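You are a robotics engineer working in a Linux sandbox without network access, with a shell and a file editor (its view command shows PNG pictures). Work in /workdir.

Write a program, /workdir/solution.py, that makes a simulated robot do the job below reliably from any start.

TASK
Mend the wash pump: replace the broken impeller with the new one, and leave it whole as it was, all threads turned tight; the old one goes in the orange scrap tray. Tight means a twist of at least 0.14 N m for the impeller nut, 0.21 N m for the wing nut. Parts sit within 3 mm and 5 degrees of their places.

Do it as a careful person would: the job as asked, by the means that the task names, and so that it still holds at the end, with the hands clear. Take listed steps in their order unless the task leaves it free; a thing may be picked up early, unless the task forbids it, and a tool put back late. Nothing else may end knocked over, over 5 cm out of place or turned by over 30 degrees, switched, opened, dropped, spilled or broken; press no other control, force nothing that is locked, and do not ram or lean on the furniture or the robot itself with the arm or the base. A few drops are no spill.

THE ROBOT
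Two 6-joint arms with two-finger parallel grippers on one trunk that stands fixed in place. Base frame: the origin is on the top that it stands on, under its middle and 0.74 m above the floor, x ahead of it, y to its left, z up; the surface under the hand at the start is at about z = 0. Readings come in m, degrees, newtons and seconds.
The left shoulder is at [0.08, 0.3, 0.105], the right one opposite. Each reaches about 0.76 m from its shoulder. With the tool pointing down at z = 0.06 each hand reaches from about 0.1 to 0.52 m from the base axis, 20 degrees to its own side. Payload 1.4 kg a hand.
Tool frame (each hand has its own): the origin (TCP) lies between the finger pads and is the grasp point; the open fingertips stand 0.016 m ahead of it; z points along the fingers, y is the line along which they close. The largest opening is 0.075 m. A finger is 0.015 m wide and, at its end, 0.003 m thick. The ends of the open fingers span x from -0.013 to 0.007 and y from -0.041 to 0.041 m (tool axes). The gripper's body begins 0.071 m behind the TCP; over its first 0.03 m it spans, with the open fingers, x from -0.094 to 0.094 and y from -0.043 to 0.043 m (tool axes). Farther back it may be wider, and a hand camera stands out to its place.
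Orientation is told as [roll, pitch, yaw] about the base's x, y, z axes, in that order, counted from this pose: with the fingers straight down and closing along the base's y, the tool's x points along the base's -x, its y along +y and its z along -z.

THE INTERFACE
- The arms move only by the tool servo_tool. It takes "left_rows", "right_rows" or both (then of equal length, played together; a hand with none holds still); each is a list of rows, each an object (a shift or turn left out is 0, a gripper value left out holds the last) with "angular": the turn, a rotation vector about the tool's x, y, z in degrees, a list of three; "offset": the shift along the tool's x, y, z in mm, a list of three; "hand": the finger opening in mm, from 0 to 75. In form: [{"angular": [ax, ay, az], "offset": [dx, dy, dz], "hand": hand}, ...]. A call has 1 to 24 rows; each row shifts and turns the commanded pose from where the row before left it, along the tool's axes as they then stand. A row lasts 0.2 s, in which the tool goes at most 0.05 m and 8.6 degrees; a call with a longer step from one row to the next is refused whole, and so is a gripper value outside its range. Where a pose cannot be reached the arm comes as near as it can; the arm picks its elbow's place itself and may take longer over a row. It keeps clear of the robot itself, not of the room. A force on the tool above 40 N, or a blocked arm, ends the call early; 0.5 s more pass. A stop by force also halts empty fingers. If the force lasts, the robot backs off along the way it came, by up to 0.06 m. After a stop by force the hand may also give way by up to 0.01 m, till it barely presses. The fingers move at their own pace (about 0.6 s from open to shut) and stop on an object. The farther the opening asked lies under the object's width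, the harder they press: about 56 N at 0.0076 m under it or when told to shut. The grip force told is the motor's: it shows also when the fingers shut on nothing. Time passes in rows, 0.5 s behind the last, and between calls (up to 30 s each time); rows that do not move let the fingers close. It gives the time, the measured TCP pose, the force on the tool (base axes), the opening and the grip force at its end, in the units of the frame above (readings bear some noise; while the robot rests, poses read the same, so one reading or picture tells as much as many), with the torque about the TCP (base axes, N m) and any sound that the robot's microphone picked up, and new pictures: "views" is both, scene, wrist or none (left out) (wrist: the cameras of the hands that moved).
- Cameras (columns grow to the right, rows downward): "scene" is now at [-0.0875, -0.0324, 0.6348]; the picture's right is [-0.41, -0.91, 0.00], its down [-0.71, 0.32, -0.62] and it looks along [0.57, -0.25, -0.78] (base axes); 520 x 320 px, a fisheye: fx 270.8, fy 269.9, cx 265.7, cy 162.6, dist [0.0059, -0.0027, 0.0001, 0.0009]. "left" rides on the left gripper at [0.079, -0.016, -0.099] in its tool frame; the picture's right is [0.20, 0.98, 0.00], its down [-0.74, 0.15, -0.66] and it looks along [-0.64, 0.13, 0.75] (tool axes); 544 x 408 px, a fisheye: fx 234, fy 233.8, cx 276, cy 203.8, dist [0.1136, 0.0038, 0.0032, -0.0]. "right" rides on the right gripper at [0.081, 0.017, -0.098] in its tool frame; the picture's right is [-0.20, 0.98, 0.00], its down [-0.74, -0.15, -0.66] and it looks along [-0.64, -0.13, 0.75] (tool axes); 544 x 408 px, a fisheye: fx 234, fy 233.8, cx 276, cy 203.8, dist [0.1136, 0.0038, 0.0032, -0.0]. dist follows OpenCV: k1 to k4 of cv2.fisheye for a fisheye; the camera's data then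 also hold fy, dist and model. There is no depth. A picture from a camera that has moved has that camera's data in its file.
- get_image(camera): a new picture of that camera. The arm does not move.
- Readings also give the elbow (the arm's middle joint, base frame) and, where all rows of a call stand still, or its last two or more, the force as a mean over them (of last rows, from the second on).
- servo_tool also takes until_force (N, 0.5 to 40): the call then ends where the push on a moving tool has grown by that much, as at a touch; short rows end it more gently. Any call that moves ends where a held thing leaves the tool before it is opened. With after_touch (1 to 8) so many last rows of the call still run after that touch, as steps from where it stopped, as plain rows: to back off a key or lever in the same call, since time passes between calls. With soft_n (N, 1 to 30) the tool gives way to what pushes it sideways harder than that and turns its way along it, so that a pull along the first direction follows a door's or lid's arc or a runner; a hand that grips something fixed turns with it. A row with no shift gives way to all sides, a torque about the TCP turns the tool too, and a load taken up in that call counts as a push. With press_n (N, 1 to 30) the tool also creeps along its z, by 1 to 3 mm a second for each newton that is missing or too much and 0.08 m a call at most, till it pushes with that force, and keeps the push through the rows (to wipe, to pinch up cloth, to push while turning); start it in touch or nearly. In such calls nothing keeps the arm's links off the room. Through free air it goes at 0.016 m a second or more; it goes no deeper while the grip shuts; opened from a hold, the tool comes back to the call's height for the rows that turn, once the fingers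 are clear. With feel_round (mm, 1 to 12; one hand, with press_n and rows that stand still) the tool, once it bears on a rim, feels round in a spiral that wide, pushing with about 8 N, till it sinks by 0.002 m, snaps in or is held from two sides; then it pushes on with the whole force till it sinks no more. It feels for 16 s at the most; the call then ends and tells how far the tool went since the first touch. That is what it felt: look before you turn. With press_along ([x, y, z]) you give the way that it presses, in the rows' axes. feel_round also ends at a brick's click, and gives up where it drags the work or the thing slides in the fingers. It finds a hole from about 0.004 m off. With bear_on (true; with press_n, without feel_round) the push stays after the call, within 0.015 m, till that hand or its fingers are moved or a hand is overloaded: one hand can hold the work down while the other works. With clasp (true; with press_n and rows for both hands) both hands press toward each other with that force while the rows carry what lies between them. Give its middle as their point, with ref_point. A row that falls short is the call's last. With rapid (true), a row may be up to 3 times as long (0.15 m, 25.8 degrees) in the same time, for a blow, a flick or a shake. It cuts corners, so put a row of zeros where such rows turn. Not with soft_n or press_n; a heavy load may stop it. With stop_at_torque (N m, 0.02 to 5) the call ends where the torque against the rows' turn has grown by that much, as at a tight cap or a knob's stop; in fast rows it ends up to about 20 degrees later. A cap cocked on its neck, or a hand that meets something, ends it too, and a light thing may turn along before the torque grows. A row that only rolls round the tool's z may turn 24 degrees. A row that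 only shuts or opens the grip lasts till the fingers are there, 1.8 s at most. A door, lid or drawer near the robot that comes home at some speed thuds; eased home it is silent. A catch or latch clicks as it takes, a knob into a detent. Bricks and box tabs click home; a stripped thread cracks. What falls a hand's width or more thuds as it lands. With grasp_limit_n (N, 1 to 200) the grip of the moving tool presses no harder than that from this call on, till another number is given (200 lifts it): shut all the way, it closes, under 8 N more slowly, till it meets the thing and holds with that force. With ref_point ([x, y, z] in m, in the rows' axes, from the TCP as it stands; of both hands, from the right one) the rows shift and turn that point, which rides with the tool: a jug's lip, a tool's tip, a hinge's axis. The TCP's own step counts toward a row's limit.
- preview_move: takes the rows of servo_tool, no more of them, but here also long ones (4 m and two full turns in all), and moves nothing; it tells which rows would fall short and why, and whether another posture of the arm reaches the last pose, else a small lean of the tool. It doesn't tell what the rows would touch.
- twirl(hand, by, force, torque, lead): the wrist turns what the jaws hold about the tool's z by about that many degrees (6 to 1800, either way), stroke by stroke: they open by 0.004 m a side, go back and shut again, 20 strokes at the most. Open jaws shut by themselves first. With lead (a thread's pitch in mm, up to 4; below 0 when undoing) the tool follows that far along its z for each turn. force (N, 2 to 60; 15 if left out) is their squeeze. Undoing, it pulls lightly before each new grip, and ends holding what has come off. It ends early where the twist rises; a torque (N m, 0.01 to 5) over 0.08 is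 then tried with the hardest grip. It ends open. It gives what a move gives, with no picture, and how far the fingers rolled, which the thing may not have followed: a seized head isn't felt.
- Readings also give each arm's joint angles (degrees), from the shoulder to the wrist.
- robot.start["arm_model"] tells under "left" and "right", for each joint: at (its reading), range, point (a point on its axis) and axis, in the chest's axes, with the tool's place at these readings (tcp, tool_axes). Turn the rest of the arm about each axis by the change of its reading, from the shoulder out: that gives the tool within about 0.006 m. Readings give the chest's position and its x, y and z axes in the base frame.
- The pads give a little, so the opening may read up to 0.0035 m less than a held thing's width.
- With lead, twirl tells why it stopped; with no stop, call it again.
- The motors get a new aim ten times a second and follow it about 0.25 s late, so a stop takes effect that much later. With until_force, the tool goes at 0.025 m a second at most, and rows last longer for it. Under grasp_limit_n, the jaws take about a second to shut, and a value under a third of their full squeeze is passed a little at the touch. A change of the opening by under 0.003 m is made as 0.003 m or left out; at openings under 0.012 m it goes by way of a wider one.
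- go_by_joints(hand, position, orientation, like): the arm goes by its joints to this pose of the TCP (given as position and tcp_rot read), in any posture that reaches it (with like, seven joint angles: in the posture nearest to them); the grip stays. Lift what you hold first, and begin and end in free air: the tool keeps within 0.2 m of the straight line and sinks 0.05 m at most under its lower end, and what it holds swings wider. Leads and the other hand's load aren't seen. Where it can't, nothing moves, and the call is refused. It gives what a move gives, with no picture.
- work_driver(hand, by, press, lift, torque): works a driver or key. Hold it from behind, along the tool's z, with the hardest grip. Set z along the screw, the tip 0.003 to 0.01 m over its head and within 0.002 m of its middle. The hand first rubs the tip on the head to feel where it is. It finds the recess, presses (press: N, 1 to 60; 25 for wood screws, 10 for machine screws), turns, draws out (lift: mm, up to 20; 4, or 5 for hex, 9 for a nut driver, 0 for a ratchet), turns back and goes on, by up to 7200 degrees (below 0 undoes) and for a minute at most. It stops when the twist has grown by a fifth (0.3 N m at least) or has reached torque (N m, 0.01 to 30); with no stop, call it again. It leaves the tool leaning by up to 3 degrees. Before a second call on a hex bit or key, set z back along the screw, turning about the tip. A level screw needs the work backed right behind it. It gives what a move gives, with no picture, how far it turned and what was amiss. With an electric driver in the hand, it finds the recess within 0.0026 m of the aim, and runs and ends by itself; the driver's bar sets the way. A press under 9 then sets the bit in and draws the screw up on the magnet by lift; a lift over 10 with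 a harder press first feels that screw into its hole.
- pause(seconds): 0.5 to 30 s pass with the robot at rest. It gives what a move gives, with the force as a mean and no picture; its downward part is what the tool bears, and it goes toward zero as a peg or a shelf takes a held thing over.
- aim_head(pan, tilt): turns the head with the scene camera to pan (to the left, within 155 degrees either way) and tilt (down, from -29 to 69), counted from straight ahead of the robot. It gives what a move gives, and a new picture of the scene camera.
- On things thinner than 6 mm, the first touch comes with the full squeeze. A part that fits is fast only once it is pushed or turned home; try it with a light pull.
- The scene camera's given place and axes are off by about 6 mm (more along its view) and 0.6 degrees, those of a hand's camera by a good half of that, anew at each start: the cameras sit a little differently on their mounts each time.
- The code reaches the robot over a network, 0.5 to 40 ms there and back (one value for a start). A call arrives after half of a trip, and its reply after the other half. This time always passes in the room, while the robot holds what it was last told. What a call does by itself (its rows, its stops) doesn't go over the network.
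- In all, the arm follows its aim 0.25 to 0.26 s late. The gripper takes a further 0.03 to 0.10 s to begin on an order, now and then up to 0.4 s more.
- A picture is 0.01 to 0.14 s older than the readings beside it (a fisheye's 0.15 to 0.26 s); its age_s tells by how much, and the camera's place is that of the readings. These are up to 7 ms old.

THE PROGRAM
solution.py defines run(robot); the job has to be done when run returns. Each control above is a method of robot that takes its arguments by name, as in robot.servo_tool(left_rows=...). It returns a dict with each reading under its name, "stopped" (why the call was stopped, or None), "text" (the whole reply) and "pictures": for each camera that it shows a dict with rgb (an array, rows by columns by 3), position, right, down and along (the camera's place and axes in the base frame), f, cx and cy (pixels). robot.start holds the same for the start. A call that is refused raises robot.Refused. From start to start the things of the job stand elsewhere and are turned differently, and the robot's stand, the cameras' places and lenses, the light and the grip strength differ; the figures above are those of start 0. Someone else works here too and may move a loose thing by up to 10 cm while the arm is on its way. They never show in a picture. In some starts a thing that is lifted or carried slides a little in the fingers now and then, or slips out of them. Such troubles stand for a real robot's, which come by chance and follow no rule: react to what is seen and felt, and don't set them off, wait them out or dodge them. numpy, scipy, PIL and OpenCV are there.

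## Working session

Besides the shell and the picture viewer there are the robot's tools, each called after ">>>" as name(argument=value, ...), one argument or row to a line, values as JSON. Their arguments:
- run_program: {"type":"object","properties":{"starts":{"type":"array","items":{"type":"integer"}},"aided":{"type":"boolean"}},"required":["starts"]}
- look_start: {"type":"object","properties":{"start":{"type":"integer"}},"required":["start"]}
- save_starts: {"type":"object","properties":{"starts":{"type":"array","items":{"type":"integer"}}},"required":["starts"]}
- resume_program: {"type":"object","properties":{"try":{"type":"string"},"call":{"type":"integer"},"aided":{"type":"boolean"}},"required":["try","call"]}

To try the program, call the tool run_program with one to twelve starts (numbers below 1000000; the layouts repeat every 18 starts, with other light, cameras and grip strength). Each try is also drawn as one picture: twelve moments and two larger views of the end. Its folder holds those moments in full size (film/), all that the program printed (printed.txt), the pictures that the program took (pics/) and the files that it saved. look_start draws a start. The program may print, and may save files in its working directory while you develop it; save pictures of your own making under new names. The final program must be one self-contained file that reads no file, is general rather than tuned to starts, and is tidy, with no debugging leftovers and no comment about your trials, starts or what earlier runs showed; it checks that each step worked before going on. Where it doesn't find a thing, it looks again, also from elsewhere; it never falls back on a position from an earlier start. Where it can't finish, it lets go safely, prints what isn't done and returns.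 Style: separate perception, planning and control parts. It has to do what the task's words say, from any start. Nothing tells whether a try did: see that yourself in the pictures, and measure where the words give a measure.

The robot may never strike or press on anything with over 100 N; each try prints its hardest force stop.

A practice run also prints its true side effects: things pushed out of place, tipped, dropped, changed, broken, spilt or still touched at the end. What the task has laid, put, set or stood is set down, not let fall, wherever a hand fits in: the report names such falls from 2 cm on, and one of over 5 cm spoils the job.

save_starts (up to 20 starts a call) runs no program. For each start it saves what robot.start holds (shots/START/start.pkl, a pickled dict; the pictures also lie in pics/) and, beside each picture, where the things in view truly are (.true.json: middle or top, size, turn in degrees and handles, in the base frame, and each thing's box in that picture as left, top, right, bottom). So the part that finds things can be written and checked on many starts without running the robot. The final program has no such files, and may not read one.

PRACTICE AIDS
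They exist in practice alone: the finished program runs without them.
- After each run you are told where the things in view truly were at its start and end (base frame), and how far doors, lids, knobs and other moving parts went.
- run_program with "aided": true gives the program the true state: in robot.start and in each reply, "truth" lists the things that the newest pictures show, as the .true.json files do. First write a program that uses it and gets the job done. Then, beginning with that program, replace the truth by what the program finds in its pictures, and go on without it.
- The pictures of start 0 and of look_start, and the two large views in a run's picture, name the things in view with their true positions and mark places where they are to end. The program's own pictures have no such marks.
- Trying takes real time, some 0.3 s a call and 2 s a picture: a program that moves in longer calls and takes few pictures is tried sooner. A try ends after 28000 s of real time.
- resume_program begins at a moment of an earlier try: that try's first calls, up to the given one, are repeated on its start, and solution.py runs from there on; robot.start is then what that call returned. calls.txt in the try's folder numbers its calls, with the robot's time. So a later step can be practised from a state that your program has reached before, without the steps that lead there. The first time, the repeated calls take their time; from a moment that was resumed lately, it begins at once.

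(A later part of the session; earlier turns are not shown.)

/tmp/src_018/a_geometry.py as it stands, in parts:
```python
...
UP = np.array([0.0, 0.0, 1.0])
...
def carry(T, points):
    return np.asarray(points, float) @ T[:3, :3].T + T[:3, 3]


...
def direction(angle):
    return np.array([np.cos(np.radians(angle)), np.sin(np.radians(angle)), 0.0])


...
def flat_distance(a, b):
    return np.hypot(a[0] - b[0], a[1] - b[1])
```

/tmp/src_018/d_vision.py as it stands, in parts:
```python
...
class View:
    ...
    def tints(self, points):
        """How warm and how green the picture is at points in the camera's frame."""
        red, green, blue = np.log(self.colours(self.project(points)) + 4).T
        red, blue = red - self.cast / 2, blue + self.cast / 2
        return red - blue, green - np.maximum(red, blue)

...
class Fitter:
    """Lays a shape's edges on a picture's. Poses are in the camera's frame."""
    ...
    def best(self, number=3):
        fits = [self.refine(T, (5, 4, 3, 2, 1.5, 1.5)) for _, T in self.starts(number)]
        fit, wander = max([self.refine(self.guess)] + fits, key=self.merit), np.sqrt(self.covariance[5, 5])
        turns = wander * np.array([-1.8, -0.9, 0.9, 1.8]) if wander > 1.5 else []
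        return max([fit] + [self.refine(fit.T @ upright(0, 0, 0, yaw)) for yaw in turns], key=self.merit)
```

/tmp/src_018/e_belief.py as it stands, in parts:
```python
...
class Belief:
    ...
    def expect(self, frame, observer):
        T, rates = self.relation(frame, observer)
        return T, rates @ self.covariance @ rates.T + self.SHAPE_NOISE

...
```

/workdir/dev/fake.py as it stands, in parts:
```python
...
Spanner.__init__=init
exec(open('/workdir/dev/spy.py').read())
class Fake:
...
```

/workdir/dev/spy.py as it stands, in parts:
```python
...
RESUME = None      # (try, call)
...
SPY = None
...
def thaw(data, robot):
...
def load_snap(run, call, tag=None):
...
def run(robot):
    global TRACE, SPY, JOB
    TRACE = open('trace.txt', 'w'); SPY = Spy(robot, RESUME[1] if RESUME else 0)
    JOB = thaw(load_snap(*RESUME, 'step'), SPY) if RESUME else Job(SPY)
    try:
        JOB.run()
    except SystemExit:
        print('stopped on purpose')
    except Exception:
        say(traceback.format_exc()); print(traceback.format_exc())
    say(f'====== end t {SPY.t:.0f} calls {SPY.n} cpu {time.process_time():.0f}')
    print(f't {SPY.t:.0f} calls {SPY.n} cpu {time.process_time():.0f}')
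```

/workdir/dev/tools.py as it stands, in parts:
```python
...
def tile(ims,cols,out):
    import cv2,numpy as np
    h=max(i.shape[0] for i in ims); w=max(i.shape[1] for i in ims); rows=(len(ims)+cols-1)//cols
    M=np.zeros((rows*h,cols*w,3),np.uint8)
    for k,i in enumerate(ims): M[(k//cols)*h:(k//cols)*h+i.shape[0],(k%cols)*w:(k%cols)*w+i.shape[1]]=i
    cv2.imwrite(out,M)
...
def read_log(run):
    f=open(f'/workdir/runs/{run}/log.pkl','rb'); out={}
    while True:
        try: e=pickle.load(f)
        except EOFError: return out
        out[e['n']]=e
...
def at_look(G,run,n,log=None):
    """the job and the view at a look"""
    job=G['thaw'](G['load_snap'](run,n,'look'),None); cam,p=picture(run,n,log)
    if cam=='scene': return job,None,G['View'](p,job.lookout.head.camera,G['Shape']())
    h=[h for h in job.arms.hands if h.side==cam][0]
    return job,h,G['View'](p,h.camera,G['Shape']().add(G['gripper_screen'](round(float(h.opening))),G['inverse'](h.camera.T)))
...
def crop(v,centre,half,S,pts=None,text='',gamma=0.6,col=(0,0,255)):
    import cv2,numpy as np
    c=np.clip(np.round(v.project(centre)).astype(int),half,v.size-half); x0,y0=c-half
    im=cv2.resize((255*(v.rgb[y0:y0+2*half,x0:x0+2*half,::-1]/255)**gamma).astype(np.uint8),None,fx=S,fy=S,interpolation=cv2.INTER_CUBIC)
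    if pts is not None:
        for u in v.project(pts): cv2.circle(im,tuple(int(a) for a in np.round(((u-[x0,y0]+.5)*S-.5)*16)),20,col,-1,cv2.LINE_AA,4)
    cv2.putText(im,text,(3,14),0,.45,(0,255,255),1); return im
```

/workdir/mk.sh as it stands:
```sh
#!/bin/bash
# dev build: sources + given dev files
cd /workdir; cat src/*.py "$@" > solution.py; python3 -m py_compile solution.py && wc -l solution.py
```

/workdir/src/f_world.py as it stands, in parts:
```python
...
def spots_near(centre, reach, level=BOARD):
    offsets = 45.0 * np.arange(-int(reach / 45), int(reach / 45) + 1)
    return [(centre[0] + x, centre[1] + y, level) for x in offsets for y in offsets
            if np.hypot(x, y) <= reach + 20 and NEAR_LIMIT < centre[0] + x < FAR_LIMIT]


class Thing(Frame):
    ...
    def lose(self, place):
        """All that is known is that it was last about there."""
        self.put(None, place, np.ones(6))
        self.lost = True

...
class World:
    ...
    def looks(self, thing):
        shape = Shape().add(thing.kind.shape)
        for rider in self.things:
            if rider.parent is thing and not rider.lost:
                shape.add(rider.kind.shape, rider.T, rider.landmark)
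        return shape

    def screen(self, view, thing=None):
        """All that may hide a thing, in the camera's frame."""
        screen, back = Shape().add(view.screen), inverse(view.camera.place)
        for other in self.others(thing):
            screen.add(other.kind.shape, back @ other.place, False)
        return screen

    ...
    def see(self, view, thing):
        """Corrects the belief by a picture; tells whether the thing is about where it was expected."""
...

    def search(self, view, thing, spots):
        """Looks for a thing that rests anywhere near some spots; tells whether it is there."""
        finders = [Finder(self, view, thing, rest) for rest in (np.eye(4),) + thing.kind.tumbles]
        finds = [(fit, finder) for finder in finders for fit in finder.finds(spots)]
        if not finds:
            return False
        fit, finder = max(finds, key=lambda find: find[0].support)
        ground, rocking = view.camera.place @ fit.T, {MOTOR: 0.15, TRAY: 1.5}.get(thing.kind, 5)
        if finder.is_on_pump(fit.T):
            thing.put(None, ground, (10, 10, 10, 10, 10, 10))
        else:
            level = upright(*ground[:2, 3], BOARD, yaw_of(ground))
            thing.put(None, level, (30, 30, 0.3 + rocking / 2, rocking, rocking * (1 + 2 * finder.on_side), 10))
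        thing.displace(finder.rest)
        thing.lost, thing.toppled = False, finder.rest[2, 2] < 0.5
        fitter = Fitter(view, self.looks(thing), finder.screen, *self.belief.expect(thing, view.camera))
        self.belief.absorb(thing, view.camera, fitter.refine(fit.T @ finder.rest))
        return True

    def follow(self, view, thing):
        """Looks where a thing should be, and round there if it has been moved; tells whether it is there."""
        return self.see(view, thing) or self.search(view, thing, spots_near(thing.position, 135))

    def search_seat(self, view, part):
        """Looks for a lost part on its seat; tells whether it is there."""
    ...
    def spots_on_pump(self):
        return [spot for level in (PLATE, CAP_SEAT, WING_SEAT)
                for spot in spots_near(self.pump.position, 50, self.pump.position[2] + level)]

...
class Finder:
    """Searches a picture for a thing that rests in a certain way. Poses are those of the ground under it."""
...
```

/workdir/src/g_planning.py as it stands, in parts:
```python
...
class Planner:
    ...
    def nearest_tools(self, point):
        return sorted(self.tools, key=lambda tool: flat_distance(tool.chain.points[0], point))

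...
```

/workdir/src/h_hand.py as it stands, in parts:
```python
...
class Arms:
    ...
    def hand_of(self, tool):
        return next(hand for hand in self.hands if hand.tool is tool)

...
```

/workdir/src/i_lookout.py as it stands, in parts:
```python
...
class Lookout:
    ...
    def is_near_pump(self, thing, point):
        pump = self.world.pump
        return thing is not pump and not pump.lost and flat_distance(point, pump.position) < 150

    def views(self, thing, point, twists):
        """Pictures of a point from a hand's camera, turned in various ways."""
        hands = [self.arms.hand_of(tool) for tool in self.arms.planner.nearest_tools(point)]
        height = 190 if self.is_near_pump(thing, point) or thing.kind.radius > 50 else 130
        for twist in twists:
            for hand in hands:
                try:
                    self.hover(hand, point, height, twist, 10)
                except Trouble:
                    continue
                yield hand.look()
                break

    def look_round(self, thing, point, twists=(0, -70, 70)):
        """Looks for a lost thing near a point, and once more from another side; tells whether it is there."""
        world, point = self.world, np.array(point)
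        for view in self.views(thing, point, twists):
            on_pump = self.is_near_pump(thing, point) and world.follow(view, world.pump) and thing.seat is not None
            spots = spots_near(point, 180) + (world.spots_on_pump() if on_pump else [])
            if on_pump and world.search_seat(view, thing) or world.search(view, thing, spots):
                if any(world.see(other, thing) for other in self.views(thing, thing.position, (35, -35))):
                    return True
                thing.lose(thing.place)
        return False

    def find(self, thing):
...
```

```bash
cd /workdir && cat > /tmp/e3.py <<'EOF'
import sys; sys.path.insert(0,'/tmp'); from ed import sub
f='/workdir/src/f_world.py'
sub(f,'''    def search(self, view, thing, spots):
        """Looks for a thing that rests anywhere near some spots; tells whether it is there."""
        finders = [Finder(self, view, thing, rest) for rest in (np.eye(4),) + thing.kind.tumbles]
        finds = [(fit, finder) for finder in finders for fit in finder.finds(spots)]
''','''    def search(self, view, thing, *areas):
        """Looks for a thing that rests anywhere in some areas, each a list of spots; tells whether it is there."""
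        finders = [Finder(self, view, thing, rest) for rest in (np.eye(4),) + thing.kind.tumbles]
        finds = [(fit, finder) for finder in finders for spots in areas for fit in finder.finds(spots)]
''')
f='/workdir/src/i_lookout.py'
sub(f,'''    def views(self, thing, point, twists):
        """Pictures of a point from a hand's camera, turned in various ways."""
        hands = [self.arms.hand_of(tool) for tool in self.arms.planner.nearest_tools(point)]
        height = 190 if self.is_near_pump(thing, point) or thing.kind.radius > 50 else 130
''','''    def views(self, thing, point, twists, closer=0):
        """Pictures of a point from a hand's camera, turned in various ways."""
        hands = [self.arms.hand_of(tool) for tool in self.arms.planner.nearest_tools(point)]
        height = (190 if self.is_near_pump(thing, point) or thing.kind.radius > 50 else 130) - closer
''')
sub(f,'''    def look_round(self, thing, point, twists=(0, -70, 70)):
        """Looks for a lost thing near a point, and once more from another side; tells whether it is there."""
        world, point = self.world, np.array(point)
        for view in self.views(thing, point, twists):
            on_pump = self.is_near_pump(thing, point) and world.follow(view, world.pump) and thing.seat is not None
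            spots = spots_near(point, 180) + (world.spots_on_pump() if on_pump else [])
            if on_pump and world.search_seat(view, thing) or world.search(view, thing, spots):
                if any(world.see(other, thing) for other in self.views(thing, thing.position, (35, -35))):
                    return True
                thing.lose(thing.place)
        return False
''','''    def pick_out(self, view, thing, point, reach):
        """Searches a picture for a lost thing near a point, on the pump too; tells whether it is there."""
        world, areas = self.world, [spots_near(point, reach)]
        if self.is_near_pump(thing, point) and world.follow(view, world.pump) and thing.seat is not None:
            if world.search_seat(view, thing):
                return True
            areas.append(world.spots_on_pump())
        return world.search(view, thing, *areas)

    def look_round(self, thing, point, twists=(0, -70, 70)):
        """Looks for a lost thing near a point, and once more from nearer by; tells whether it is there."""
        point = np.array(point)
        for view in self.views(thing, point, twists):
            if self.pick_out(view, thing, point, 180):
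                seen = thing.place
                for other in self.views(thing, seen[:3, 3], (35, -35), 30):
                    thing.lose(seen)
                    if self.pick_out(other, thing, seen[:3, 3], 0) and flat_distance(seen[:3, 3], thing.position) < 20:
                        return True
                thing.lose(seen)
        return False
''')
f='/workdir/dev/spy.py'
sub(f,"thaw(load_snap(*RESUME, 'step'), SPY)","thaw(load_snap(*RESUME), SPY)")
EOF
python3 /tmp/e3.py; grep -n "RESUME" dev/spy.py; sed -n 905,925p runs/019_start20/trace.txt | cut -c1-200; grep -n "search@\|INJECT" runs/019_start34/trace.txt | sed -n '/INJECT/,$p' | tail -32 | head -12 | cut -c1-150
```

```text
7:RESUME = None      # (try, call)
207:    TRACE = open('trace.txt', 'w'); SPY = Spy(robot, RESUME[1] if RESUME else 0)
208:    JOB = thaw(load_snap(*RESUME), SPY) if RESUME else Job(SPY)
!!!!!! INJECTED DROP wing nut [237.9  59.8 179.3]
#669 [1173] l 23r  p[236.8  64.8 176.8] yaw 19.0 lean 1.6 lag[0. 0. 0.][0. 0. 0.] F[ 1.1 -0.3  0.3] T[0.03 0.01 0.02] o 8.1 g 0 q4 85
!!!!!! TROUBLE <run_path>.Trouble: the wing nut has slipped out of the fingers
#670 [1175] l 3r [42.0] p[237.   64.8 176.9] yaw 19.3 lean 1.6 lag[-0.2  0.  -0.1][-0.  -0.  -0.3] F[ 0.3 -0.4  0.3] T[ 0.01 -0.02  0.  ] o 42.2 g 0 q4 85
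#671 [1176] l 3r {'until_force': 15} p[236.8  64.  185.2] yaw 19.2 lean 1.9 lag[-0.   0.8 -0.4][ 0.2  0.2 -0.2] F[-1.2  1.8 -1.7] T[ 0.02  0.   -0.02] o 42.2 g 0 q4 87
#673 [1180] l 12r [75.0] p[231.   73.6 189.9] yaw -52.9 lean 5.5 lag[-0.8 -0.6  0.1][ 0.   0.  -0.3] F[-0.6  1.1 -0.7] T[-0.03 -0.02  0.  ] o 75.0 g 0 q4 85
   see@674 motor ok 0.71 n338 d[-0.7 -0.9  0.1 -0.  -0.  -0.1] / 0.72 n338 d[-0.7 -0.6  0.2  0.1 -0.1 -0.2] col 1.00 sd[0.9 0.9 0.5 0.2 0.1 0.2] 0.3s
        at [257.1  -0.8   8.2] yaw 0.1 tilt 0.2 | true [260.   0.   8.] yaw -90.0 tilt 0
   see@674 wing nut ok 0.34 n87 d[-0.1 -0.2  0.5  0.2  0.1 -0.1] / 0.50 n87 d[10.3  4.1 -0.4 -0.5  0.9 -6.1] col 1.00 sd[0.8 0.8 1.5 1.  1.  1. ] 0.1s
        at [216.1  57.5 115.6] yaw 99.0 tilt 1.1 offseat [-6.62  8.88  5.62] | true [225. -49. 110.] yaw 129.0 tilt 0 offseat [ -0.59 -98.15   0.  ]
   search@674 wing nut NO (array([257.09,  -0.83,   8.16]), 70, np.float64(74.16251297981245)) at [236.8  64.3 158.3] yaw -142.0 tilt 1.3 0.5s 
   search@674 wing nut NO (array([257.09,  -0.83,   8.16]), 70, np.float64(110.16251297981245)) at [236.8  64.3 158.3] yaw -142.0 tilt 1.3 0.7s 
   search@674 wing nut NO (array([236.77,  64.26, 158.3 ]), 180) at [236.8  64.3 158.3] yaw -142.0 tilt 1.3 0.9s 
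#676 [1186] l 12r [75.0] p[230.   71.9 189.7] yaw -122.7 lean 4.3 lag[0.1 0.7 0.4][ 0.  -0.2 -0.4] F[ 0.9 -1.7  1.2] T[-0.01  0.01  0.05] o 75.0 g 0 q4 85
   see@677 motor ok 0.70 n315 d[ 0.1  0.3  0.1  0.  -0.1 -0.1] / 0.70 n315 d[ 0.1  0.4  0.1  0.  -0.1 -0.1] col 1.00 sd[0.8 0.9 0.5 0.2 0.1 0.2] 0.3s
        at [257.1  -0.8   8.2] yaw 0.1 tilt 0.2 | true [260.   0.   8.] yaw -90.0 tilt 0
   see@677 wing nut ok 0.29 n88 d[-0.  -0.7  0.5  0.5 -0.1  0.4] / 0.50 n87 d[11.3  2.9  0.9  0.6  2.3 -9.1] col 1.00 sd[0.8 0.7 1.5 1.  1.  1. ] 0.1s
        at [225.9  59.9 116.9] yaw 51.1 tilt 2.5 offseat [ 3.11 11.22  6.93] | true [225. -49. 110.] yaw 129.0 tilt 0 offseat [ -0.59 -98.15   0.  ]
   search@677 wing nut NO (array([257.12,  -0.78,   8.16]), 70, np.float64(74.16204774316788)) at [236.8  64.3 158.3] yaw -142.0 tilt 1.3 0.7s 
   search@677 wing nut NO (array([257.12,  -0.78,   8.16]), 70, np.float64(110.16204774316788)) at [236.8  64.3 158.3] yaw -142.0 tilt 1.3 0.7s 
   search@677 wing nut NO (array([236.77,  64.26, 158.3 ]), 180) at [236.8  64.3 158.3] yaw -142.0 tilt 1.3 0.9s 
852:   search@640 wing nut NO (array([259.9 ,  49.76,   7.96]), 70, np.float64(109.9614225486271)) at [258.9  35.9 158.1] yaw -140.8 tilt 3.0 0.7s 
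853:   search@640 wing nut NO (array([258.92,  35.85, 158.09]), 180) at [258.9  35.9 158.1] yaw -140.8 tilt 3.0 0.9s 
859:   search@643 wing nut NO (array([259.89,  49.82,   7.96]), 70, np.float64(73.95989647644716)) at [258.9  35.9 158.1] yaw -140.8 tilt 3.0 0.4s 
860:   search@643 wing nut NO (array([259.89,  49.82,   7.96]), 70, np.float64(109.95989647644716)) at [258.9  35.9 158.1] yaw -140.8 tilt 3.0 0.7s 
861:   search@643 wing nut NO (array([258.92,  35.85, 158.09]), 180) at [258.9  35.9 158.1] yaw -140.8 tilt 3.0 0.8s 
867:   search@646 wing nut NO (array([260.  ,  49.96,   7.96]), 70, np.float64(73.95718899827358)) at [258.9  35.9 158.1] yaw -140.8 tilt 3.0 0.4s 
868:   search@646 wing nut NO (array([260.  ,  49.96,   7.96]), 70, np.float64(109.95718899827358)) at [258.9  35.9 158.1] yaw -140.8 tilt 3.0 0.6s 
869:   search@646 wing nut NO (array([258.92,  35.85, 158.09]), 180) at [258.9  35.9 158.1] yaw -140.8 tilt 3.0 0.8s 
875:   search@649 wing nut NO (array([259.76,  50.  ,   7.96]), 70, np.float64(73.95907829163669)) at [258.9  35.9 158.1] yaw -140.8 tilt 3.0 0.2s 
876:   search@649 wing nut NO (array([259.76,  50.  ,   7.96]), 70, np.float64(109.95907829163669)) at [258.9  35.9 158.1] yaw -140.8 tilt 3.0 0.7s 
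877:   search@649 wing nut NO (array([190,  90,   0]), 180) at [258.9  35.9 158.1] yaw -140.8 tilt 3.0 0.9s 
883:   search@652 wing nut NO (array([259.74,  50.01,   7.96]), 70, np.float64(73.96394649272676)) at [258.9  35.9 158.1] yaw -140.8 tilt 3.0 0.3s 
```

```bash
cd /workdir && cat dev/fakeall.sh; sed -n 1,200p dev/fake.py | head -150; time HALT=1 python3 dev/fake.py 0 2>&1 | tail -5
```

```text
#!/bin/bash
cd /workdir
f(){ for n in "$@"; do echo "== $n $(HALT=1 python3 dev/fake.py $n 2>&1 | cut -c1-110 | uniq | tail -4 | tr '\n' '|')"; done; }
(f 0 1 3 4 5 6 12 14 15 > /tmp/fa.txt & f 2 7 8 9 10 11 13 16 17 > /tmp/fb.txt; wait); cat /tmp/fa.txt /tmp/fb.txt
"""A kinematic stand-in for the robot, to catch slips of the pen before a real try. usage: fake.py layout"""
import os; os.environ['OMP_NUM_THREADS']='1'; os.environ['OPENBLAS_NUM_THREADS']='1'
import pickle,json,sys,numpy as np
sys.path.insert(0,'/workdir/dev'); from tools import load_src
N=int(sys.argv[1]); REAL=len(sys.argv)>2
exec(load_src())
TRUTH={}
for f in ('scene','right','left'):
    for t in json.load(open(f'/workdir/shots/{N}/pics/000_{f}.true.json'))['things']: TRUTH.setdefault(t['name'],t)
LAY=pickle.load(open('/workdir/dev/layouts.pkl','rb'))[N]
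def fake_search(w,view,thing,spots):
    key={'motor':'pump','scrap tray':'tray','new impeller':'new'}[thing.kind.name]
    x,y,yaw=LAY[key]; thing.put(None,upright(x,y,BOARD,yaw),np.ones(6)*.5); thing.lost=False; return True
def fake_map(w,view,within=None):
    c=w.cells; ok=(abs(c[:,0]-270)<143)&(abs(c[:,1]-LAY['pump'][1])<408)
    w.bare[:]=ok
real_see=World.see
def fake_see(w,view,thing):
    if REAL: real_see(w,view,thing)
    return True
World.search=fake_search; World.map_board=fake_map; World.see=fake_see; _sf=World.see_fingers; World.see_fingers=lambda *a:(_sf(*a),True)[1]
if not REAL: World.turn_scores=lambda w,v,t:np.eye(36)[(N*7+int(t.seat[1,3]))%36]
NUT=[None]
_init=Spanner.__init__
def init(s,*a): _init(s,*a); NUT[0]=s
Spanner.__init__=init
exec(open('/workdir/dev/spy.py').read())
class Fake:
    class Refused(Exception): pass
    def __init__(s,n):
        s.start=pickle.load(open(f'/workdir/shots/{n}/start.pkl','rb'))
        s.r={k:v for k,v in s.start.items() if k!='pictures'}; s.T={}; s.M={}; s.t=0; s.w={}
        for h in ('left','right'):
            s.T[h]=pose(np.array(s.r[h+'_position'])*1000,Rotation.from_euler('xyz',s.r[h+'_tcp_rot'],degrees=True).as_matrix()@TOOL_DOWN); s.M[h]=inverse(s.T[h])@camera_pose(s.start['pictures'][h])
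    def reply(s):
        for h,T in s.T.items(): s.r[h+'_position']=T[:3,3]/1000; s.r[h+'_tcp_rot']=Rotation.from_matrix(T[:3,:3]@TOOL_DOWN).as_euler('xyz',degrees=True)
        s.r['t']=s.t; s.r['text']=''; return dict(s.r)
    def servo_tool(s,**kw):
        s.r['stopped']=None
        for h in s.T:
            rows=kw.get(h+'_rows',[]); assert len(rows)<=24; k=3 if kw.get('rapid') else 1
            rolled=0
            for r in rows:
                o,a=r.get('offset',[0,0,0]),r.get('angular',[0,0,0]); assert np.linalg.norm(o)<=50*k and np.linalg.norm(a)<=8.6*k,r
                assert all(type(x) is float for x in list(o)+list(a)) or not ('offset' in r),r
                s.T[h]=s.T[h]@nudge(np.r_[o,a]); s.t+=.2; rolled+=a[2]
                if 'hand' in r:
                    assert 0<=r['hand']<=75; tip=carry(s.T[h],(0,0,14))
                    near=[t for t in JOB.world.things if t.kind.width and not t.lost and np.linalg.norm(carry(t.place,t.kind.tips*UP)-tip)<9]
                    near=min(near,key=lambda t:np.linalg.norm(carry(t.place,t.kind.tips*UP)-tip)).kind.width if near else 0
                    s.r[h+'_opening']=max(r['hand'],near)/1000; s.r[h+'_grasp_force']=np.clip(7.4*(near-r['hand']),0,53); s.t+=.4
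                if 'stop_at_torque' in kw and NUT[0].nut.unwound-rolled/360<0.1: s.r['stopped']='torque'; break
            if rows:
                sp=NUT[0]; tz=0
                if sp and s.r[h+'_grasp_force']>5 and flat_distance(sp.nut.position,s.T[h][:3,3])<10: tz=0.05+max(0,(0.05-(sp.nut.unwound-rolled/360)))*2.3
                s.r[h+'_wrist_torque']=[0,0,tz]
        s.t+=.5; return s.reply()
    def go_by_joints(s,hand,position,orientation,like):
        s.T[hand]=pose(np.array(position)*1000,Rotation.from_euler('xyz',orientation,degrees=True).as_matrix()@TOOL_DOWN); s.r['stopped']=None; s.t+=.8; return s.reply()
    def get_image(s,camera):
        p=dict(s.start['pictures'][camera]); p['rgb']=np.full_like(p['rgb'],90)
        if camera in s.T:
            C=s.T[camera]@s.M[camera]; p.update(position=C[:3,3]/1000,right=C[:3,0],down=C[:3,1],along=C[:3,2])
        return dict(stopped=None,text='',pictures={camera:p})
    def aim_head(s,pan,tilt): return dict(s.reply(),pictures=s.get_image('scene')['pictures'])
os.makedirs(f'/tmp/fake{N}',exist_ok=True); os.chdir(f'/tmp/fake{N}')
Spy.snap=lambda s,tag: None if tag!='step' else thaw(freeze(JOB),s)
_route=Planner.route
def route(p,tool,start,goal,points):
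    r=_route(p,tool,start,goal,points)
    if r is None:
        pickle.dump((freeze(JOB),start,goal,points,tool.camera_side),open('/tmp/noroute.pkl','wb'))
        print('noroute',start[:3,3],goal[:3,3],tool_yaw(start),tool_yaw(goal))
        if os.environ.get('HALT'): raise SystemExit
    return r
Planner.route=route
run(Fake(N))
The pump is mended.
t 1251 calls 745 cpu 22
real	0m22.468s
user	0m21.837s
sys	0m0.169s
```

```bash
cd /workdir && sed -i 's/def fake_search(w,view,thing,spots):/def fake_search(w,view,thing,*areas):/' dev/fake.py && cat > /tmp/r.py <<'EOF'

RESUME = ('019_start20', 674)
TIME_CAP = 2600
STOP_AFTER = 14
EOF
./mk.sh dev/spy.py /tmp/r.py
```

```text
2407 solution.py
```

>>> resume_program(
  try="019_start20",
  call=674,
  aided=true,
)

```text
start 20: the program ran to its end; ended at 1289 s after 36 calls; force stops 0; side effects: none; picture: runs/020_start20/film.png
truly, at the start (base frame, m): new impeller middle [0.289, -0.155, 0.015], turned 44.0 degrees; guide ring middle [0.26, 0.0, 0.091], turned -90.0 degrees; pump housing middle [0.253, 0.0, 0.104], turned -90.0 degrees; wing nut middle [0.32, 0.0, 0.12], turned -90.0 degrees; wing nut middle [0.226, 0.049, 0.12], turned -90.0 degrees; wing nut middle [0.226, -0.049, 0.12], turned -90.0 degrees; scrap top [0.25, -0.31, 0.012], turned -90.0 degrees; orange scrap tray middle [0.25, -0.31, 0.019], turned -90.0 degrees; teal t-shirt middle [0.311, -0.567, 0.032], its own corners (two of the hem, then the upper outer ends) [[0.315, -0.646, 0.001], [0.307, -0.574, 0.001], [0.409, -0.518, 0.001], [0.234, -0.622, 0.001]], the middle of its top edge [0.333, -0.483, 0.005], 21% lying open; wash pump motor middle [0.26, 0.0, 0.065], turned -90.0 degrees; green parts board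 middle [0.27, 0.0, 0.004], turned -90.0 degrees; pump leaflet middle [0.6, -0.013, 0.133], turned -89.0 degrees
truly, at the end (base frame, m): guide ring middle [0.259, 0.0, 0.091], turned -41.0 degrees; pump housing middle [0.253, 0.0, 0.104], turned -90.0 degrees; wing nut middle [0.35, 0.11, 0.018], turned -24.0 degrees; wing nut middle [0.372, -0.176, 0.015], turned -13.0 degrees; wing nut middle [0.225, -0.049, 0.12], turned 129.0 degrees; broken impeller middle [0.251, -0.311, 0.019], turned 148.0 degrees; scrap top [0.25, -0.311, 0.012], turned -90.0 degrees; teal t-shirt middle [0.311, -0.567, 0.032], its own corners (two of the hem, then the upper outer ends) [[0.315, -0.646, 0.001], [0.307, -0.574, 0.001], [0.409, -0.518, 0.001], [0.234, -0.622, 0.001]], the middle of its top edge [0.333, -0.483, 0.005], 21% lying open; orange scrap tray middle [0.25, -0.311, 0.019], turned -90.0 degrees
rch
    say(f"   search@{SPY.n} {thing.kind.name} {'ok' if ok else 'NO'} {'TOPPLED ' * thing.toppled}{' '.join(FOUND)} at {thing.position.round(1)} yaw {yaw_of(thing.place):.1f} tilt {tilt_of(thing.place):.1f} {time.process_time() - t0:.1f}s", SPY.true(thing) if ok else '')
                                                                      ~~~~~~~~~~~^~~~~~~~~~~~~~~
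TypeError: can't multiply sequence by non-int of type 'numpy.bool'
Trying to fit the wing nut: can't multiply sequence by non-int of type 'numpy.bool'.
Traceback (most recent call last):
  File "solution.py", line 2159, in attempt
    action()
    ~~~~~~^^
  File "solution.py", line 2149, in fit
    self.bring(part, self.arms.planner.on_pump, self.mechanic.fit)
    ~~~~~~~~~~^^^^^^^^^^^^^^^^^^^^^^^^^^^^^^^^^^^^^^^^^^^^^^^^^^^^
  File "solution.py", line 2116, in bring
    hand = self.arms.hand_of(part.parent) if part.held else self.mechanic.pick(part, destination)
                                                            ~~~~~~~~~~~~~~~~~~^^^^^^^^^^^^^^^^^^^
  File "solution.py", line 1891, in pick
    hand, hold = self.reach_for(part, destination)
                 ~~~~~~~~~~~~~~^^^^^^^^^^^^^^^^^^^
  File "solution.py", line 1866, in reach_for
    self.lookout.spot(hand, world.pump if seated else part)
    ~~~~~~~~~~~~~~~~~^^^^^^^^^^^^^^^^^^^^^^^^^^^^^^^^^^^^^^
  File "solution.py", line 1619, in spot
    thing.lost = not self.world.follow(view, thing)
                     ~~~~~~~~~~~~~~~~~^^^^^^^^^^^^^
  File "solution.py", line 1009, in follow
    return self.see(view, thing) or self.search(view, thing, spots_near(thing.position, 135))
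                                    ~~~~~~~~~~~^^^^^^^^^^^^^^^^^^^^^^^^^^^^^^^^^^^^^^^^^^^^^^
  File "solution.py", line 2280, in <lambda>
    setattr(cls, name, lambda self, *a, **k: fn(old, self, *a, **k))
                                             ~~^^^^^^^^^^^^^^^^^^^^
  File "solution.py", line 2345, in _search
    say(f"   search@{SPY.n} {thing.kind.name} {'ok' if ok else 'NO'} {'TOPPLED ' * thing.toppled}{' '.join(FOUND)} at {thing.position.round(1)} yaw {yaw_of(thing.place):.1f} tilt {tilt_of(thing.place):.1f} {time.process_time() - t0:.1f}s", SPY.true(thing) if ok else '')
                                                                      ~~~~~~~~~~~^~~~~~~~~~~~~~~
TypeError: can't multiply sequence by non-int of type 'numpy.bool'
Not done: fit the wing nut; fit the wing nut; check the scrap tray; take the hands away.
t 1289 calls 710 cpu 48
```

```bash
cd /workdir && sed -i "s/{'TOPPLED ' \* thing.toppled}/{'TOPPLED ' if thing.toppled else ''}/" dev/spy.py && grep -v "^  File\|^    \+[~^a-z]\|^Traceback" runs/020_start20/trace.txt | cut -c1-230 | head -90; grep -n "see@\|  at " runs/020_start20/trace.txt | cut -c1-220 | tail -30
```

```text
====== step 14 fit the wing nut at call 674 t 1180 cpu 2
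#676 [1182] l 3r [75.0] p[230.5  73.7 189.4] yaw -53.0 lean 5.4 lag[-0.3 -0.7  0.6][-0.  -0.  -0.2] F[ 1.  -0.9  1.3] T[-0.01  0.03 -0.02] o 75.0 g 0 q4 85
   see@677 motor ok 0.72 n340 d[-0.6 -0.6  0.   0.  -0.  -0.1] / 0.73 n340 d[-0.5 -0.4 -0.1  0.2 -0.  -0.1] col 1.00 sd[0.9 0.9 0.5 0.2 0.1 0.2] 0.2s
   see@677 wing nut ok 0.35 n99 d[-0.1 -0.1  0.3  0.2  0.1  0.1] / 0.48 n99 d[10.5  4.  -0.4 -0.9  0.6 -3.1] col 1.00 sd[0.8 0.7 1.5 1.  1.  1. ] 0.1s
TypeError: can't multiply sequence by non-int of type 'numpy.bool'
!!!!!! TROUBLE TypeError: can't multiply sequence by non-int of type 'numpy.bool'
#678 [1203] l 3r {'until_force': 15} p[230.3  74.  189.3] yaw -52.9 lean 5.4 lag[ 0.  -0.8  0.7][-0.  -0.  -0.2] F[0.3 0.1 0.2] T[ 0.01 -0.01  0.02] o 75.0 g 0 q4 85
   plan wing nut -> on_pump: right yaw -240 pitch -72 0.1s
#680 [1208] l 19r  p[207.6 511.9 185.5] yaw 55.2 lean 3.5 lag[ 1.5  0.5 -0.6][-0.  -0.1 -0.2] F[0.4 1.1 0.8] T[ 0.   -0.02  0.  ] o 75.0 g 0 q4 85
#683 [1218] r 39r [42.0] p[274.9 162.2  66.1] yaw -239.8 lean 19.1 lag[ 0.2  1.2 -2.6][-0.1  0.1  0.2] F[-0.3 -0.3  1. ] T[-0.02  0.02  0.  ] o 42.0 g 0 q4 67
   see@684 wing nut ok 0.74 n102 d[ 2.2  1.6  0.1  1.6 -0.4 -0.2] / 0.75 n102 d[ 2.3  1.7  0.   2.3 -0.5 -0.7] col 0.54 sd[2.  2.4 0.9 2.2 1.1 1.5] 0.2s
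#685 [1221] r 8r {'until_force': 15} p[276.7 163.8  30.7] yaw -240.3 lean 17.9 lag[-0.7  0.2 -0.8][-0.1  0.2 -0.1] F[-2.1 -4.1 -0.8] T[-0.01 -0.04 -0.02] o 42.0 g 0 q4 68
   see@686 wing nut ok 0.63 n102 d[ 0.   0.7 -0.1  0.5  0.1 -0.3] / 0.65 n102 d[-0.1  0.9 -0.1  1.2  0.5 -1.1] col 0.54 sd[0.5 0.8 0.6 1.  0.6 0.8] 0.1s
#687 [1222] r 3r  p[275.1 163.1  26.8] yaw -240.5 lean 18.2 lag[0.7 1.  0.3][0.1 0.  0. ] trim[-0.9  0.   0.   0.1  0.  -0.1] F[1.3 2.9 1.8] T[ 0.   -0.05 -0.04] o 42.0 g 0 q4 67
#688 [1223] r 3r  p[276.  164.9  27.9] yaw -240.5 lean 18.5 lag[-0.2 -0.8 -0.9][-0.2  0.1  0. ] trim[-0.3  1.   0.3  0.3  0.1 -0.1] F[-2.  -3.8 -0.6] T[ 0.   -0.02 -0.02] o 42.0 g 0 q4 67
#689 [1224] r 3r  p[276.1 164.9  27.9] yaw -240.5 lean 18.5 lag[-0.3 -0.8 -0.9][-0.2  0.1  0. ] trim[-0.5  0.2 -0.6  0.1  0.2 -0.1] F[-2.  -3.6 -0.7] T[ 0.04 -0.01 -0.03] o 42.0 g 0 q4 67
#690 [1226] r 3r [8.9] p[276.1 164.6  27.6] yaw -240.6 lean 18.6 lag[-0.3 -0.5 -0.6][-0.2  0.   0.1] trim[-0.5  0.2 -0.6  0.1  0.2 -0.1] F[-1.2 -2.6 -0.1] T[-0.01  0.02 -0.05] o 29.7 g 56 q4 67
#691 [1227] r 5r {'until_force': 8} p[276.3 164.8  36.4] yaw -240.6 lean 18.7 lag[-0.4 -0.6  0.6][-0.3  0.   0.1] trim[-0.5  0.2 -0.6  0.1  0.2 -0.1] F[-2.2 -4.  -0.9] T[ 0.04 -0.02  0.  ] o 29.7 g 56 q4 69
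#692 [1229] r 4r {'until_force': 15} p[276.8 164.9  50.5] yaw -240.6 lean 18.7 lag[-0.9 -0.6  1.7][-0.4  0.   0.1] trim[-0.5  0.2 -0.6  0.1  0.2 -0.1] F[ 0.   0.5 -0.1] T[ 0.04 -0.02 -0.04] o 29.7 g 56 q4 74
   see@693 wing nut NO 0.66 n77 d[-0.8  0.6 -0.7 -0.2  2.   0.6] / 0.68 n77 d[-0.8  0.4 -1.2  0.1  2.1  0.9] col 0.42 sd[1.1 0.9 0.7 2.1 4.5 1.7] 0.2s
   ! 696 heard: thud
   ! 696 stopped in row 11 (right hand): the held thing left the tool; the commanded pose is now the measured one
#696 [1238] r 39r  p[ 367.7 -148.6  106. ] yaw -63.1 lean 33.1 lag[0. 0. 0.][0. 0. 0.] F[-1.8 -0.4  0.7] T[0.02 0.02 0.  ] o 7.9 g 0 q4 73
!!!!!! TROUBLE <run_path>.Trouble: the wing nut has slipped out of the fingers
#697 [1240] r 3r [42.0] p[ 367.7 -148.6  106.3] yaw -63.1 lean 33.1 lag[ 0.   0.  -0.3][0. 0. 0.] F[-0.3 -0.2 -0.2] T[0.05 0.03 0.  ] o 42.0 g 0 q4 73
#698 [1243] r 8r {'until_force': 15} p[ 368.4 -148.4  155.2] yaw -63.0 lean 33.1 lag[-0.6 -0.2  0.8][-0.1  0.1 -0. ] F[-1.  -0.4 -0.7] T[-0.01 -0.03  0.01] o 42.0 g 0 q4 84
#700 [1247] r 15r [75.0] p[ 357.7 -152.8  128.5] yaw 25.5 lean 0.7 lag[ 2.1 -1.9  1.6][ 0.1 -0.7  0.3] F[ 0.4  0.2 -1.1] T[0.   0.03 0.  ] o 75.0 g 0 q4 78
TypeError: can't multiply sequence by non-int of type 'numpy.bool'
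!!!!!! TROUBLE TypeError: can't multiply sequence by non-int of type 'numpy.bool'
#702 [1263] r 8r {'until_force': 15} p[ 358.6 -154.2  180.1] yaw 25.7 lean 4.0 lag[ 0.5 -0.7 -0.1][-0.1 -0.2  0.2] F[-2.9 -1.1 -1.9] T[ 0.02  0.02 -0.01] o 75.0 g 0 q4 85
   plan wing nut -> on_pump: right yaw 76 pitch -60 0.0s
#704 [1268] r 16r [42.0] p[ 365.6 -186.    64.3] yaw 76.2 lean 32.6 lag[ 1.  -2.   0.1][ 0.4 -0.  -0.2] F[-1.  -0.7  0.1] T[ 0.    0.03 -0.01] o 42.0 g 0 q4 40
   see@705 wing nut NO 0.73 n102 d[ 0.  -0.9 -0.6 -1.6  0.6 -0.3] / 0.76 n102 d[ 0.2 -1.7 -1.5 -2.2  1.3 -0.5] col 0.42 sd[1.9 2.  0.9 1.6 0.9 1.6] 0.2s
TypeError: can't multiply sequence by non-int of type 'numpy.bool'
!!!!!! TROUBLE TypeError: can't multiply sequence by non-int of type 'numpy.bool'
#706 [1279] r 3r [58.0] p[ 365.6 -185.2   64.3] yaw 76.2 lean 32.9 lag[ 1.1 -2.8  0.1][ 0.1  0.  -0.2] F[ 0.9 -0.   0.4] T[-0.01  0.01 -0.01] o 58.1 g 0 q4 40
#707 [1282] r 8r {'until_force': 15} p[ 366.7 -187.3  114.9] yaw 75.9 lean 32.8 lag[-0.  -0.5 -0.4][ 0.1 -0.1  0.1] F[ 0.3  0.6 -1.2] T[-0.01  0.01 -0.01] o 58.1 g 0 q4 52
====== step 14 take the hands away at call 707 t 1282 cpu 48
#710 [1289] r 25r  p[ 209.5 -513.   185.8] yaw -54.7 lean 3.1 lag[-0.6  0.4 -0.8][-0.1  0.3 -0.3] F[-1.4  1.6 -1.2] T[ 0.   -0.02  0.04] o 58.1 g 0 q4 83
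====== end t 1289 calls 710 cpu 48
3:   see@677 motor ok 0.72 n340 d[-0.6 -0.6  0.   0.  -0.  -0.1] / 0.73 n340 d[-0.5 -0.4 -0.1  0.2 -0.  -0.1] col 1.00 sd[0.9 0.9 0.5 0.2 0.1 0.2] 0.2s
4:        at [257.1  -0.8   8.2] yaw 0.1 tilt 0.2 | true [260.   0.   8.] yaw -90.0 tilt 0
5:   see@677 wing nut ok 0.35 n99 d[-0.1 -0.1  0.3  0.2  0.1  0.1] / 0.48 n99 d[10.5  4.  -0.4 -0.9  0.6 -3.1] col 1.00 sd[0.8 0.7 1.5 1.  1.  1. ] 0.1s
6:        at [216.2  57.7 115.6] yaw 102.0 tilt 1.1 offseat [-6.54  9.06  5.58] | true [225. -49. 110.] yaw 129.0 tilt 0 offseat [ -0.59 -98.15   0.  ]
38:   see@684 wing nut ok 0.74 n102 d[ 2.2  1.6  0.1  1.6 -0.4 -0.2] / 0.75 n102 d[ 2.3  1.7  0.   2.3 -0.5 -0.7] col 0.54 sd[2.  2.4 0.9 2.2 1.1 1.5] 0.2s
39:        at [267.  179.2  15.9] yaw 30.0 tilt 90.0 | true [275. 172.   3.] yaw -151.0 tilt 90
41:   see@686 wing nut ok 0.63 n102 d[ 0.   0.7 -0.1  0.5  0.1 -0.3] / 0.65 n102 d[-0.1  0.9 -0.1  1.2  0.5 -1.1] col 0.54 sd[0.5 0.8 0.6 1.  0.6 0.8] 0.1s
42:        at [266.7 179.3  16.3] yaw 30.2 tilt 90.5 | true [275. 172.   3.] yaw -151.0 tilt 90
49:   see@693 wing nut NO 0.66 n77 d[-0.8  0.6 -0.7 -0.2  2.   0.6] / 0.68 n77 d[-0.8  0.4 -1.2  0.1  2.1  0.9] col 0.42 sd[1.1 0.9 0.7 2.1 4.5 1.7] 0.2s
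50:        at [268.5 180.7  39. ] yaw 30.0 tilt 90.5 inhand [-9.6  0.  15.2] | true [276. 172.  26.] yaw -149.0 tilt 90
88:   see@705 wing nut NO 0.73 n102 d[ 0.  -0.9 -0.6 -1.6  0.6 -0.3] / 0.76 n102 d[ 0.2 -1.7 -1.5 -2.2  1.3 -0.5] col 0.42 sd[1.9 2.  0.9 1.6 0.9 1.6] 0.2s
89:        at [ 372.1 -166.6   17.3] yaw -14.0 tilt 93.2 | true [ 372. -176.    3.] yaw -13.0 tilt 90
```

```bash
cd /workdir && diff /tmp/src_018/c_parts.py src/c_parts.py | grep '^<'; cat > /tmp/tg.py <<'EOF'
import os; os.environ['OMP_NUM_THREADS']='1'
import sys,re,time; sys.path.insert(0,'/workdir/dev'); from tools import *
G=env(); globals().update(G); ims=[]
run='020_start20'; log=read_log(run)
for n in (684,686,693,705):
    job,h,v=at_look(G,run,n,log); w=job.world; c=w.nuts[1]
    T,cov=w.belief.expect(c,v.camera); f=Fitter(v,w.looks(c),w.screen(v,c),T,cov); x=f.best()
    for r,z in ((5,10),(5.3,13),(5.3,7),(25,10)):
        wa,g=v.tints(carry(x.T,[r*direction(a)+z*UP for a in range(0,360,15)])); print(n,r,z,'green',np.percentile(g,[10,25,50,75,90]),'warm',np.percentile(wa,[10,50,90]))
    ims.append(crop(v,carry(x.T,(0,0,10)),60,3,None,f'{n} {x.support:.2f}'))
tile(ims,4,'/workdir/v/a.png')
EOF
python3 /tmp/tg.py
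```

```text
<     shape = Shape().ring(11, -0.2, 30).ring(11.06, 13.6, 36).ring(9.85, 15.3, 30)
<         wing.line((6.9, y, 13.2), (11, y, 20.3), 4).line((12.8, y, 6.8), (16.1, y, 19.15), 3)
<     face: tuple              # radius and height of a ring on its top, where its colour is judged
< CAP = Kind('impeller nut', cap_shape(), 11, 15, 0, (6, 15), (0.5, 9), 3, 21, 44, 11, 0.14)
< WING_NUT = Kind('wing nut', wing_nut_shape(), 16, 20, 180, (5.5, 13), (-0.7, 0.9), 3.5, 13.4, 42, 11, 0.21)
684 5 10 green [-0.04 -0.01  0.03  0.11  0.13] warm [0.05 0.17 0.21]
684 5.3 13 green [0.05 0.11 0.13 0.14 0.16] warm [0.12 0.17 0.25]
684 5.3 7 green [-0.06 -0.04 -0.02  0.06  0.13] warm [0.1  0.19 0.24]
684 25 10 green [0.21 0.23 0.23 0.24 0.24] warm [0.03 0.06 0.08]
686 5 10 green [-0.02  0.01  0.05  0.13  0.14] warm [0.05 0.16 0.21]
686 5.3 13 green [0.04 0.09 0.14 0.16 0.18] warm [0.13 0.17 0.25]
686 5.3 7 green [-0.05 -0.03 -0.    0.08  0.13] warm [0.   0.15 0.22]
686 25 10 green [0.04 0.16 0.22 0.24 0.25] warm [0.   0.04 0.09]
693 5 10 green [0.   0.03 0.07 0.08 0.1 ] warm [0.12 0.2  0.23]
693 5.3 13 green [0.08 0.09 0.1  0.11 0.13] warm [0.13 0.19 0.21]
693 5.3 7 green [-0.06 -0.03 -0.    0.07  0.09] warm [0.07 0.2  0.26]
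693 25 10 green [0.05 0.18 0.21 0.22 0.23] warm [0.04 0.06 0.21]
705 5 10 green [-0.01  0.01  0.09  0.12  0.17] warm [-0.04  0.1   0.25]
705 5.3 13 green [0.06 0.12 0.13 0.17 0.18] warm [-0.07  0.08  0.16]
705 5.3 7 green [-0.11 -0.09 -0.03  0.11  0.14] warm [0.03 0.25 0.39]
705 25 10 green [0.2  0.22 0.22 0.24 0.24] warm [0.06 0.08 0.1 ]
```

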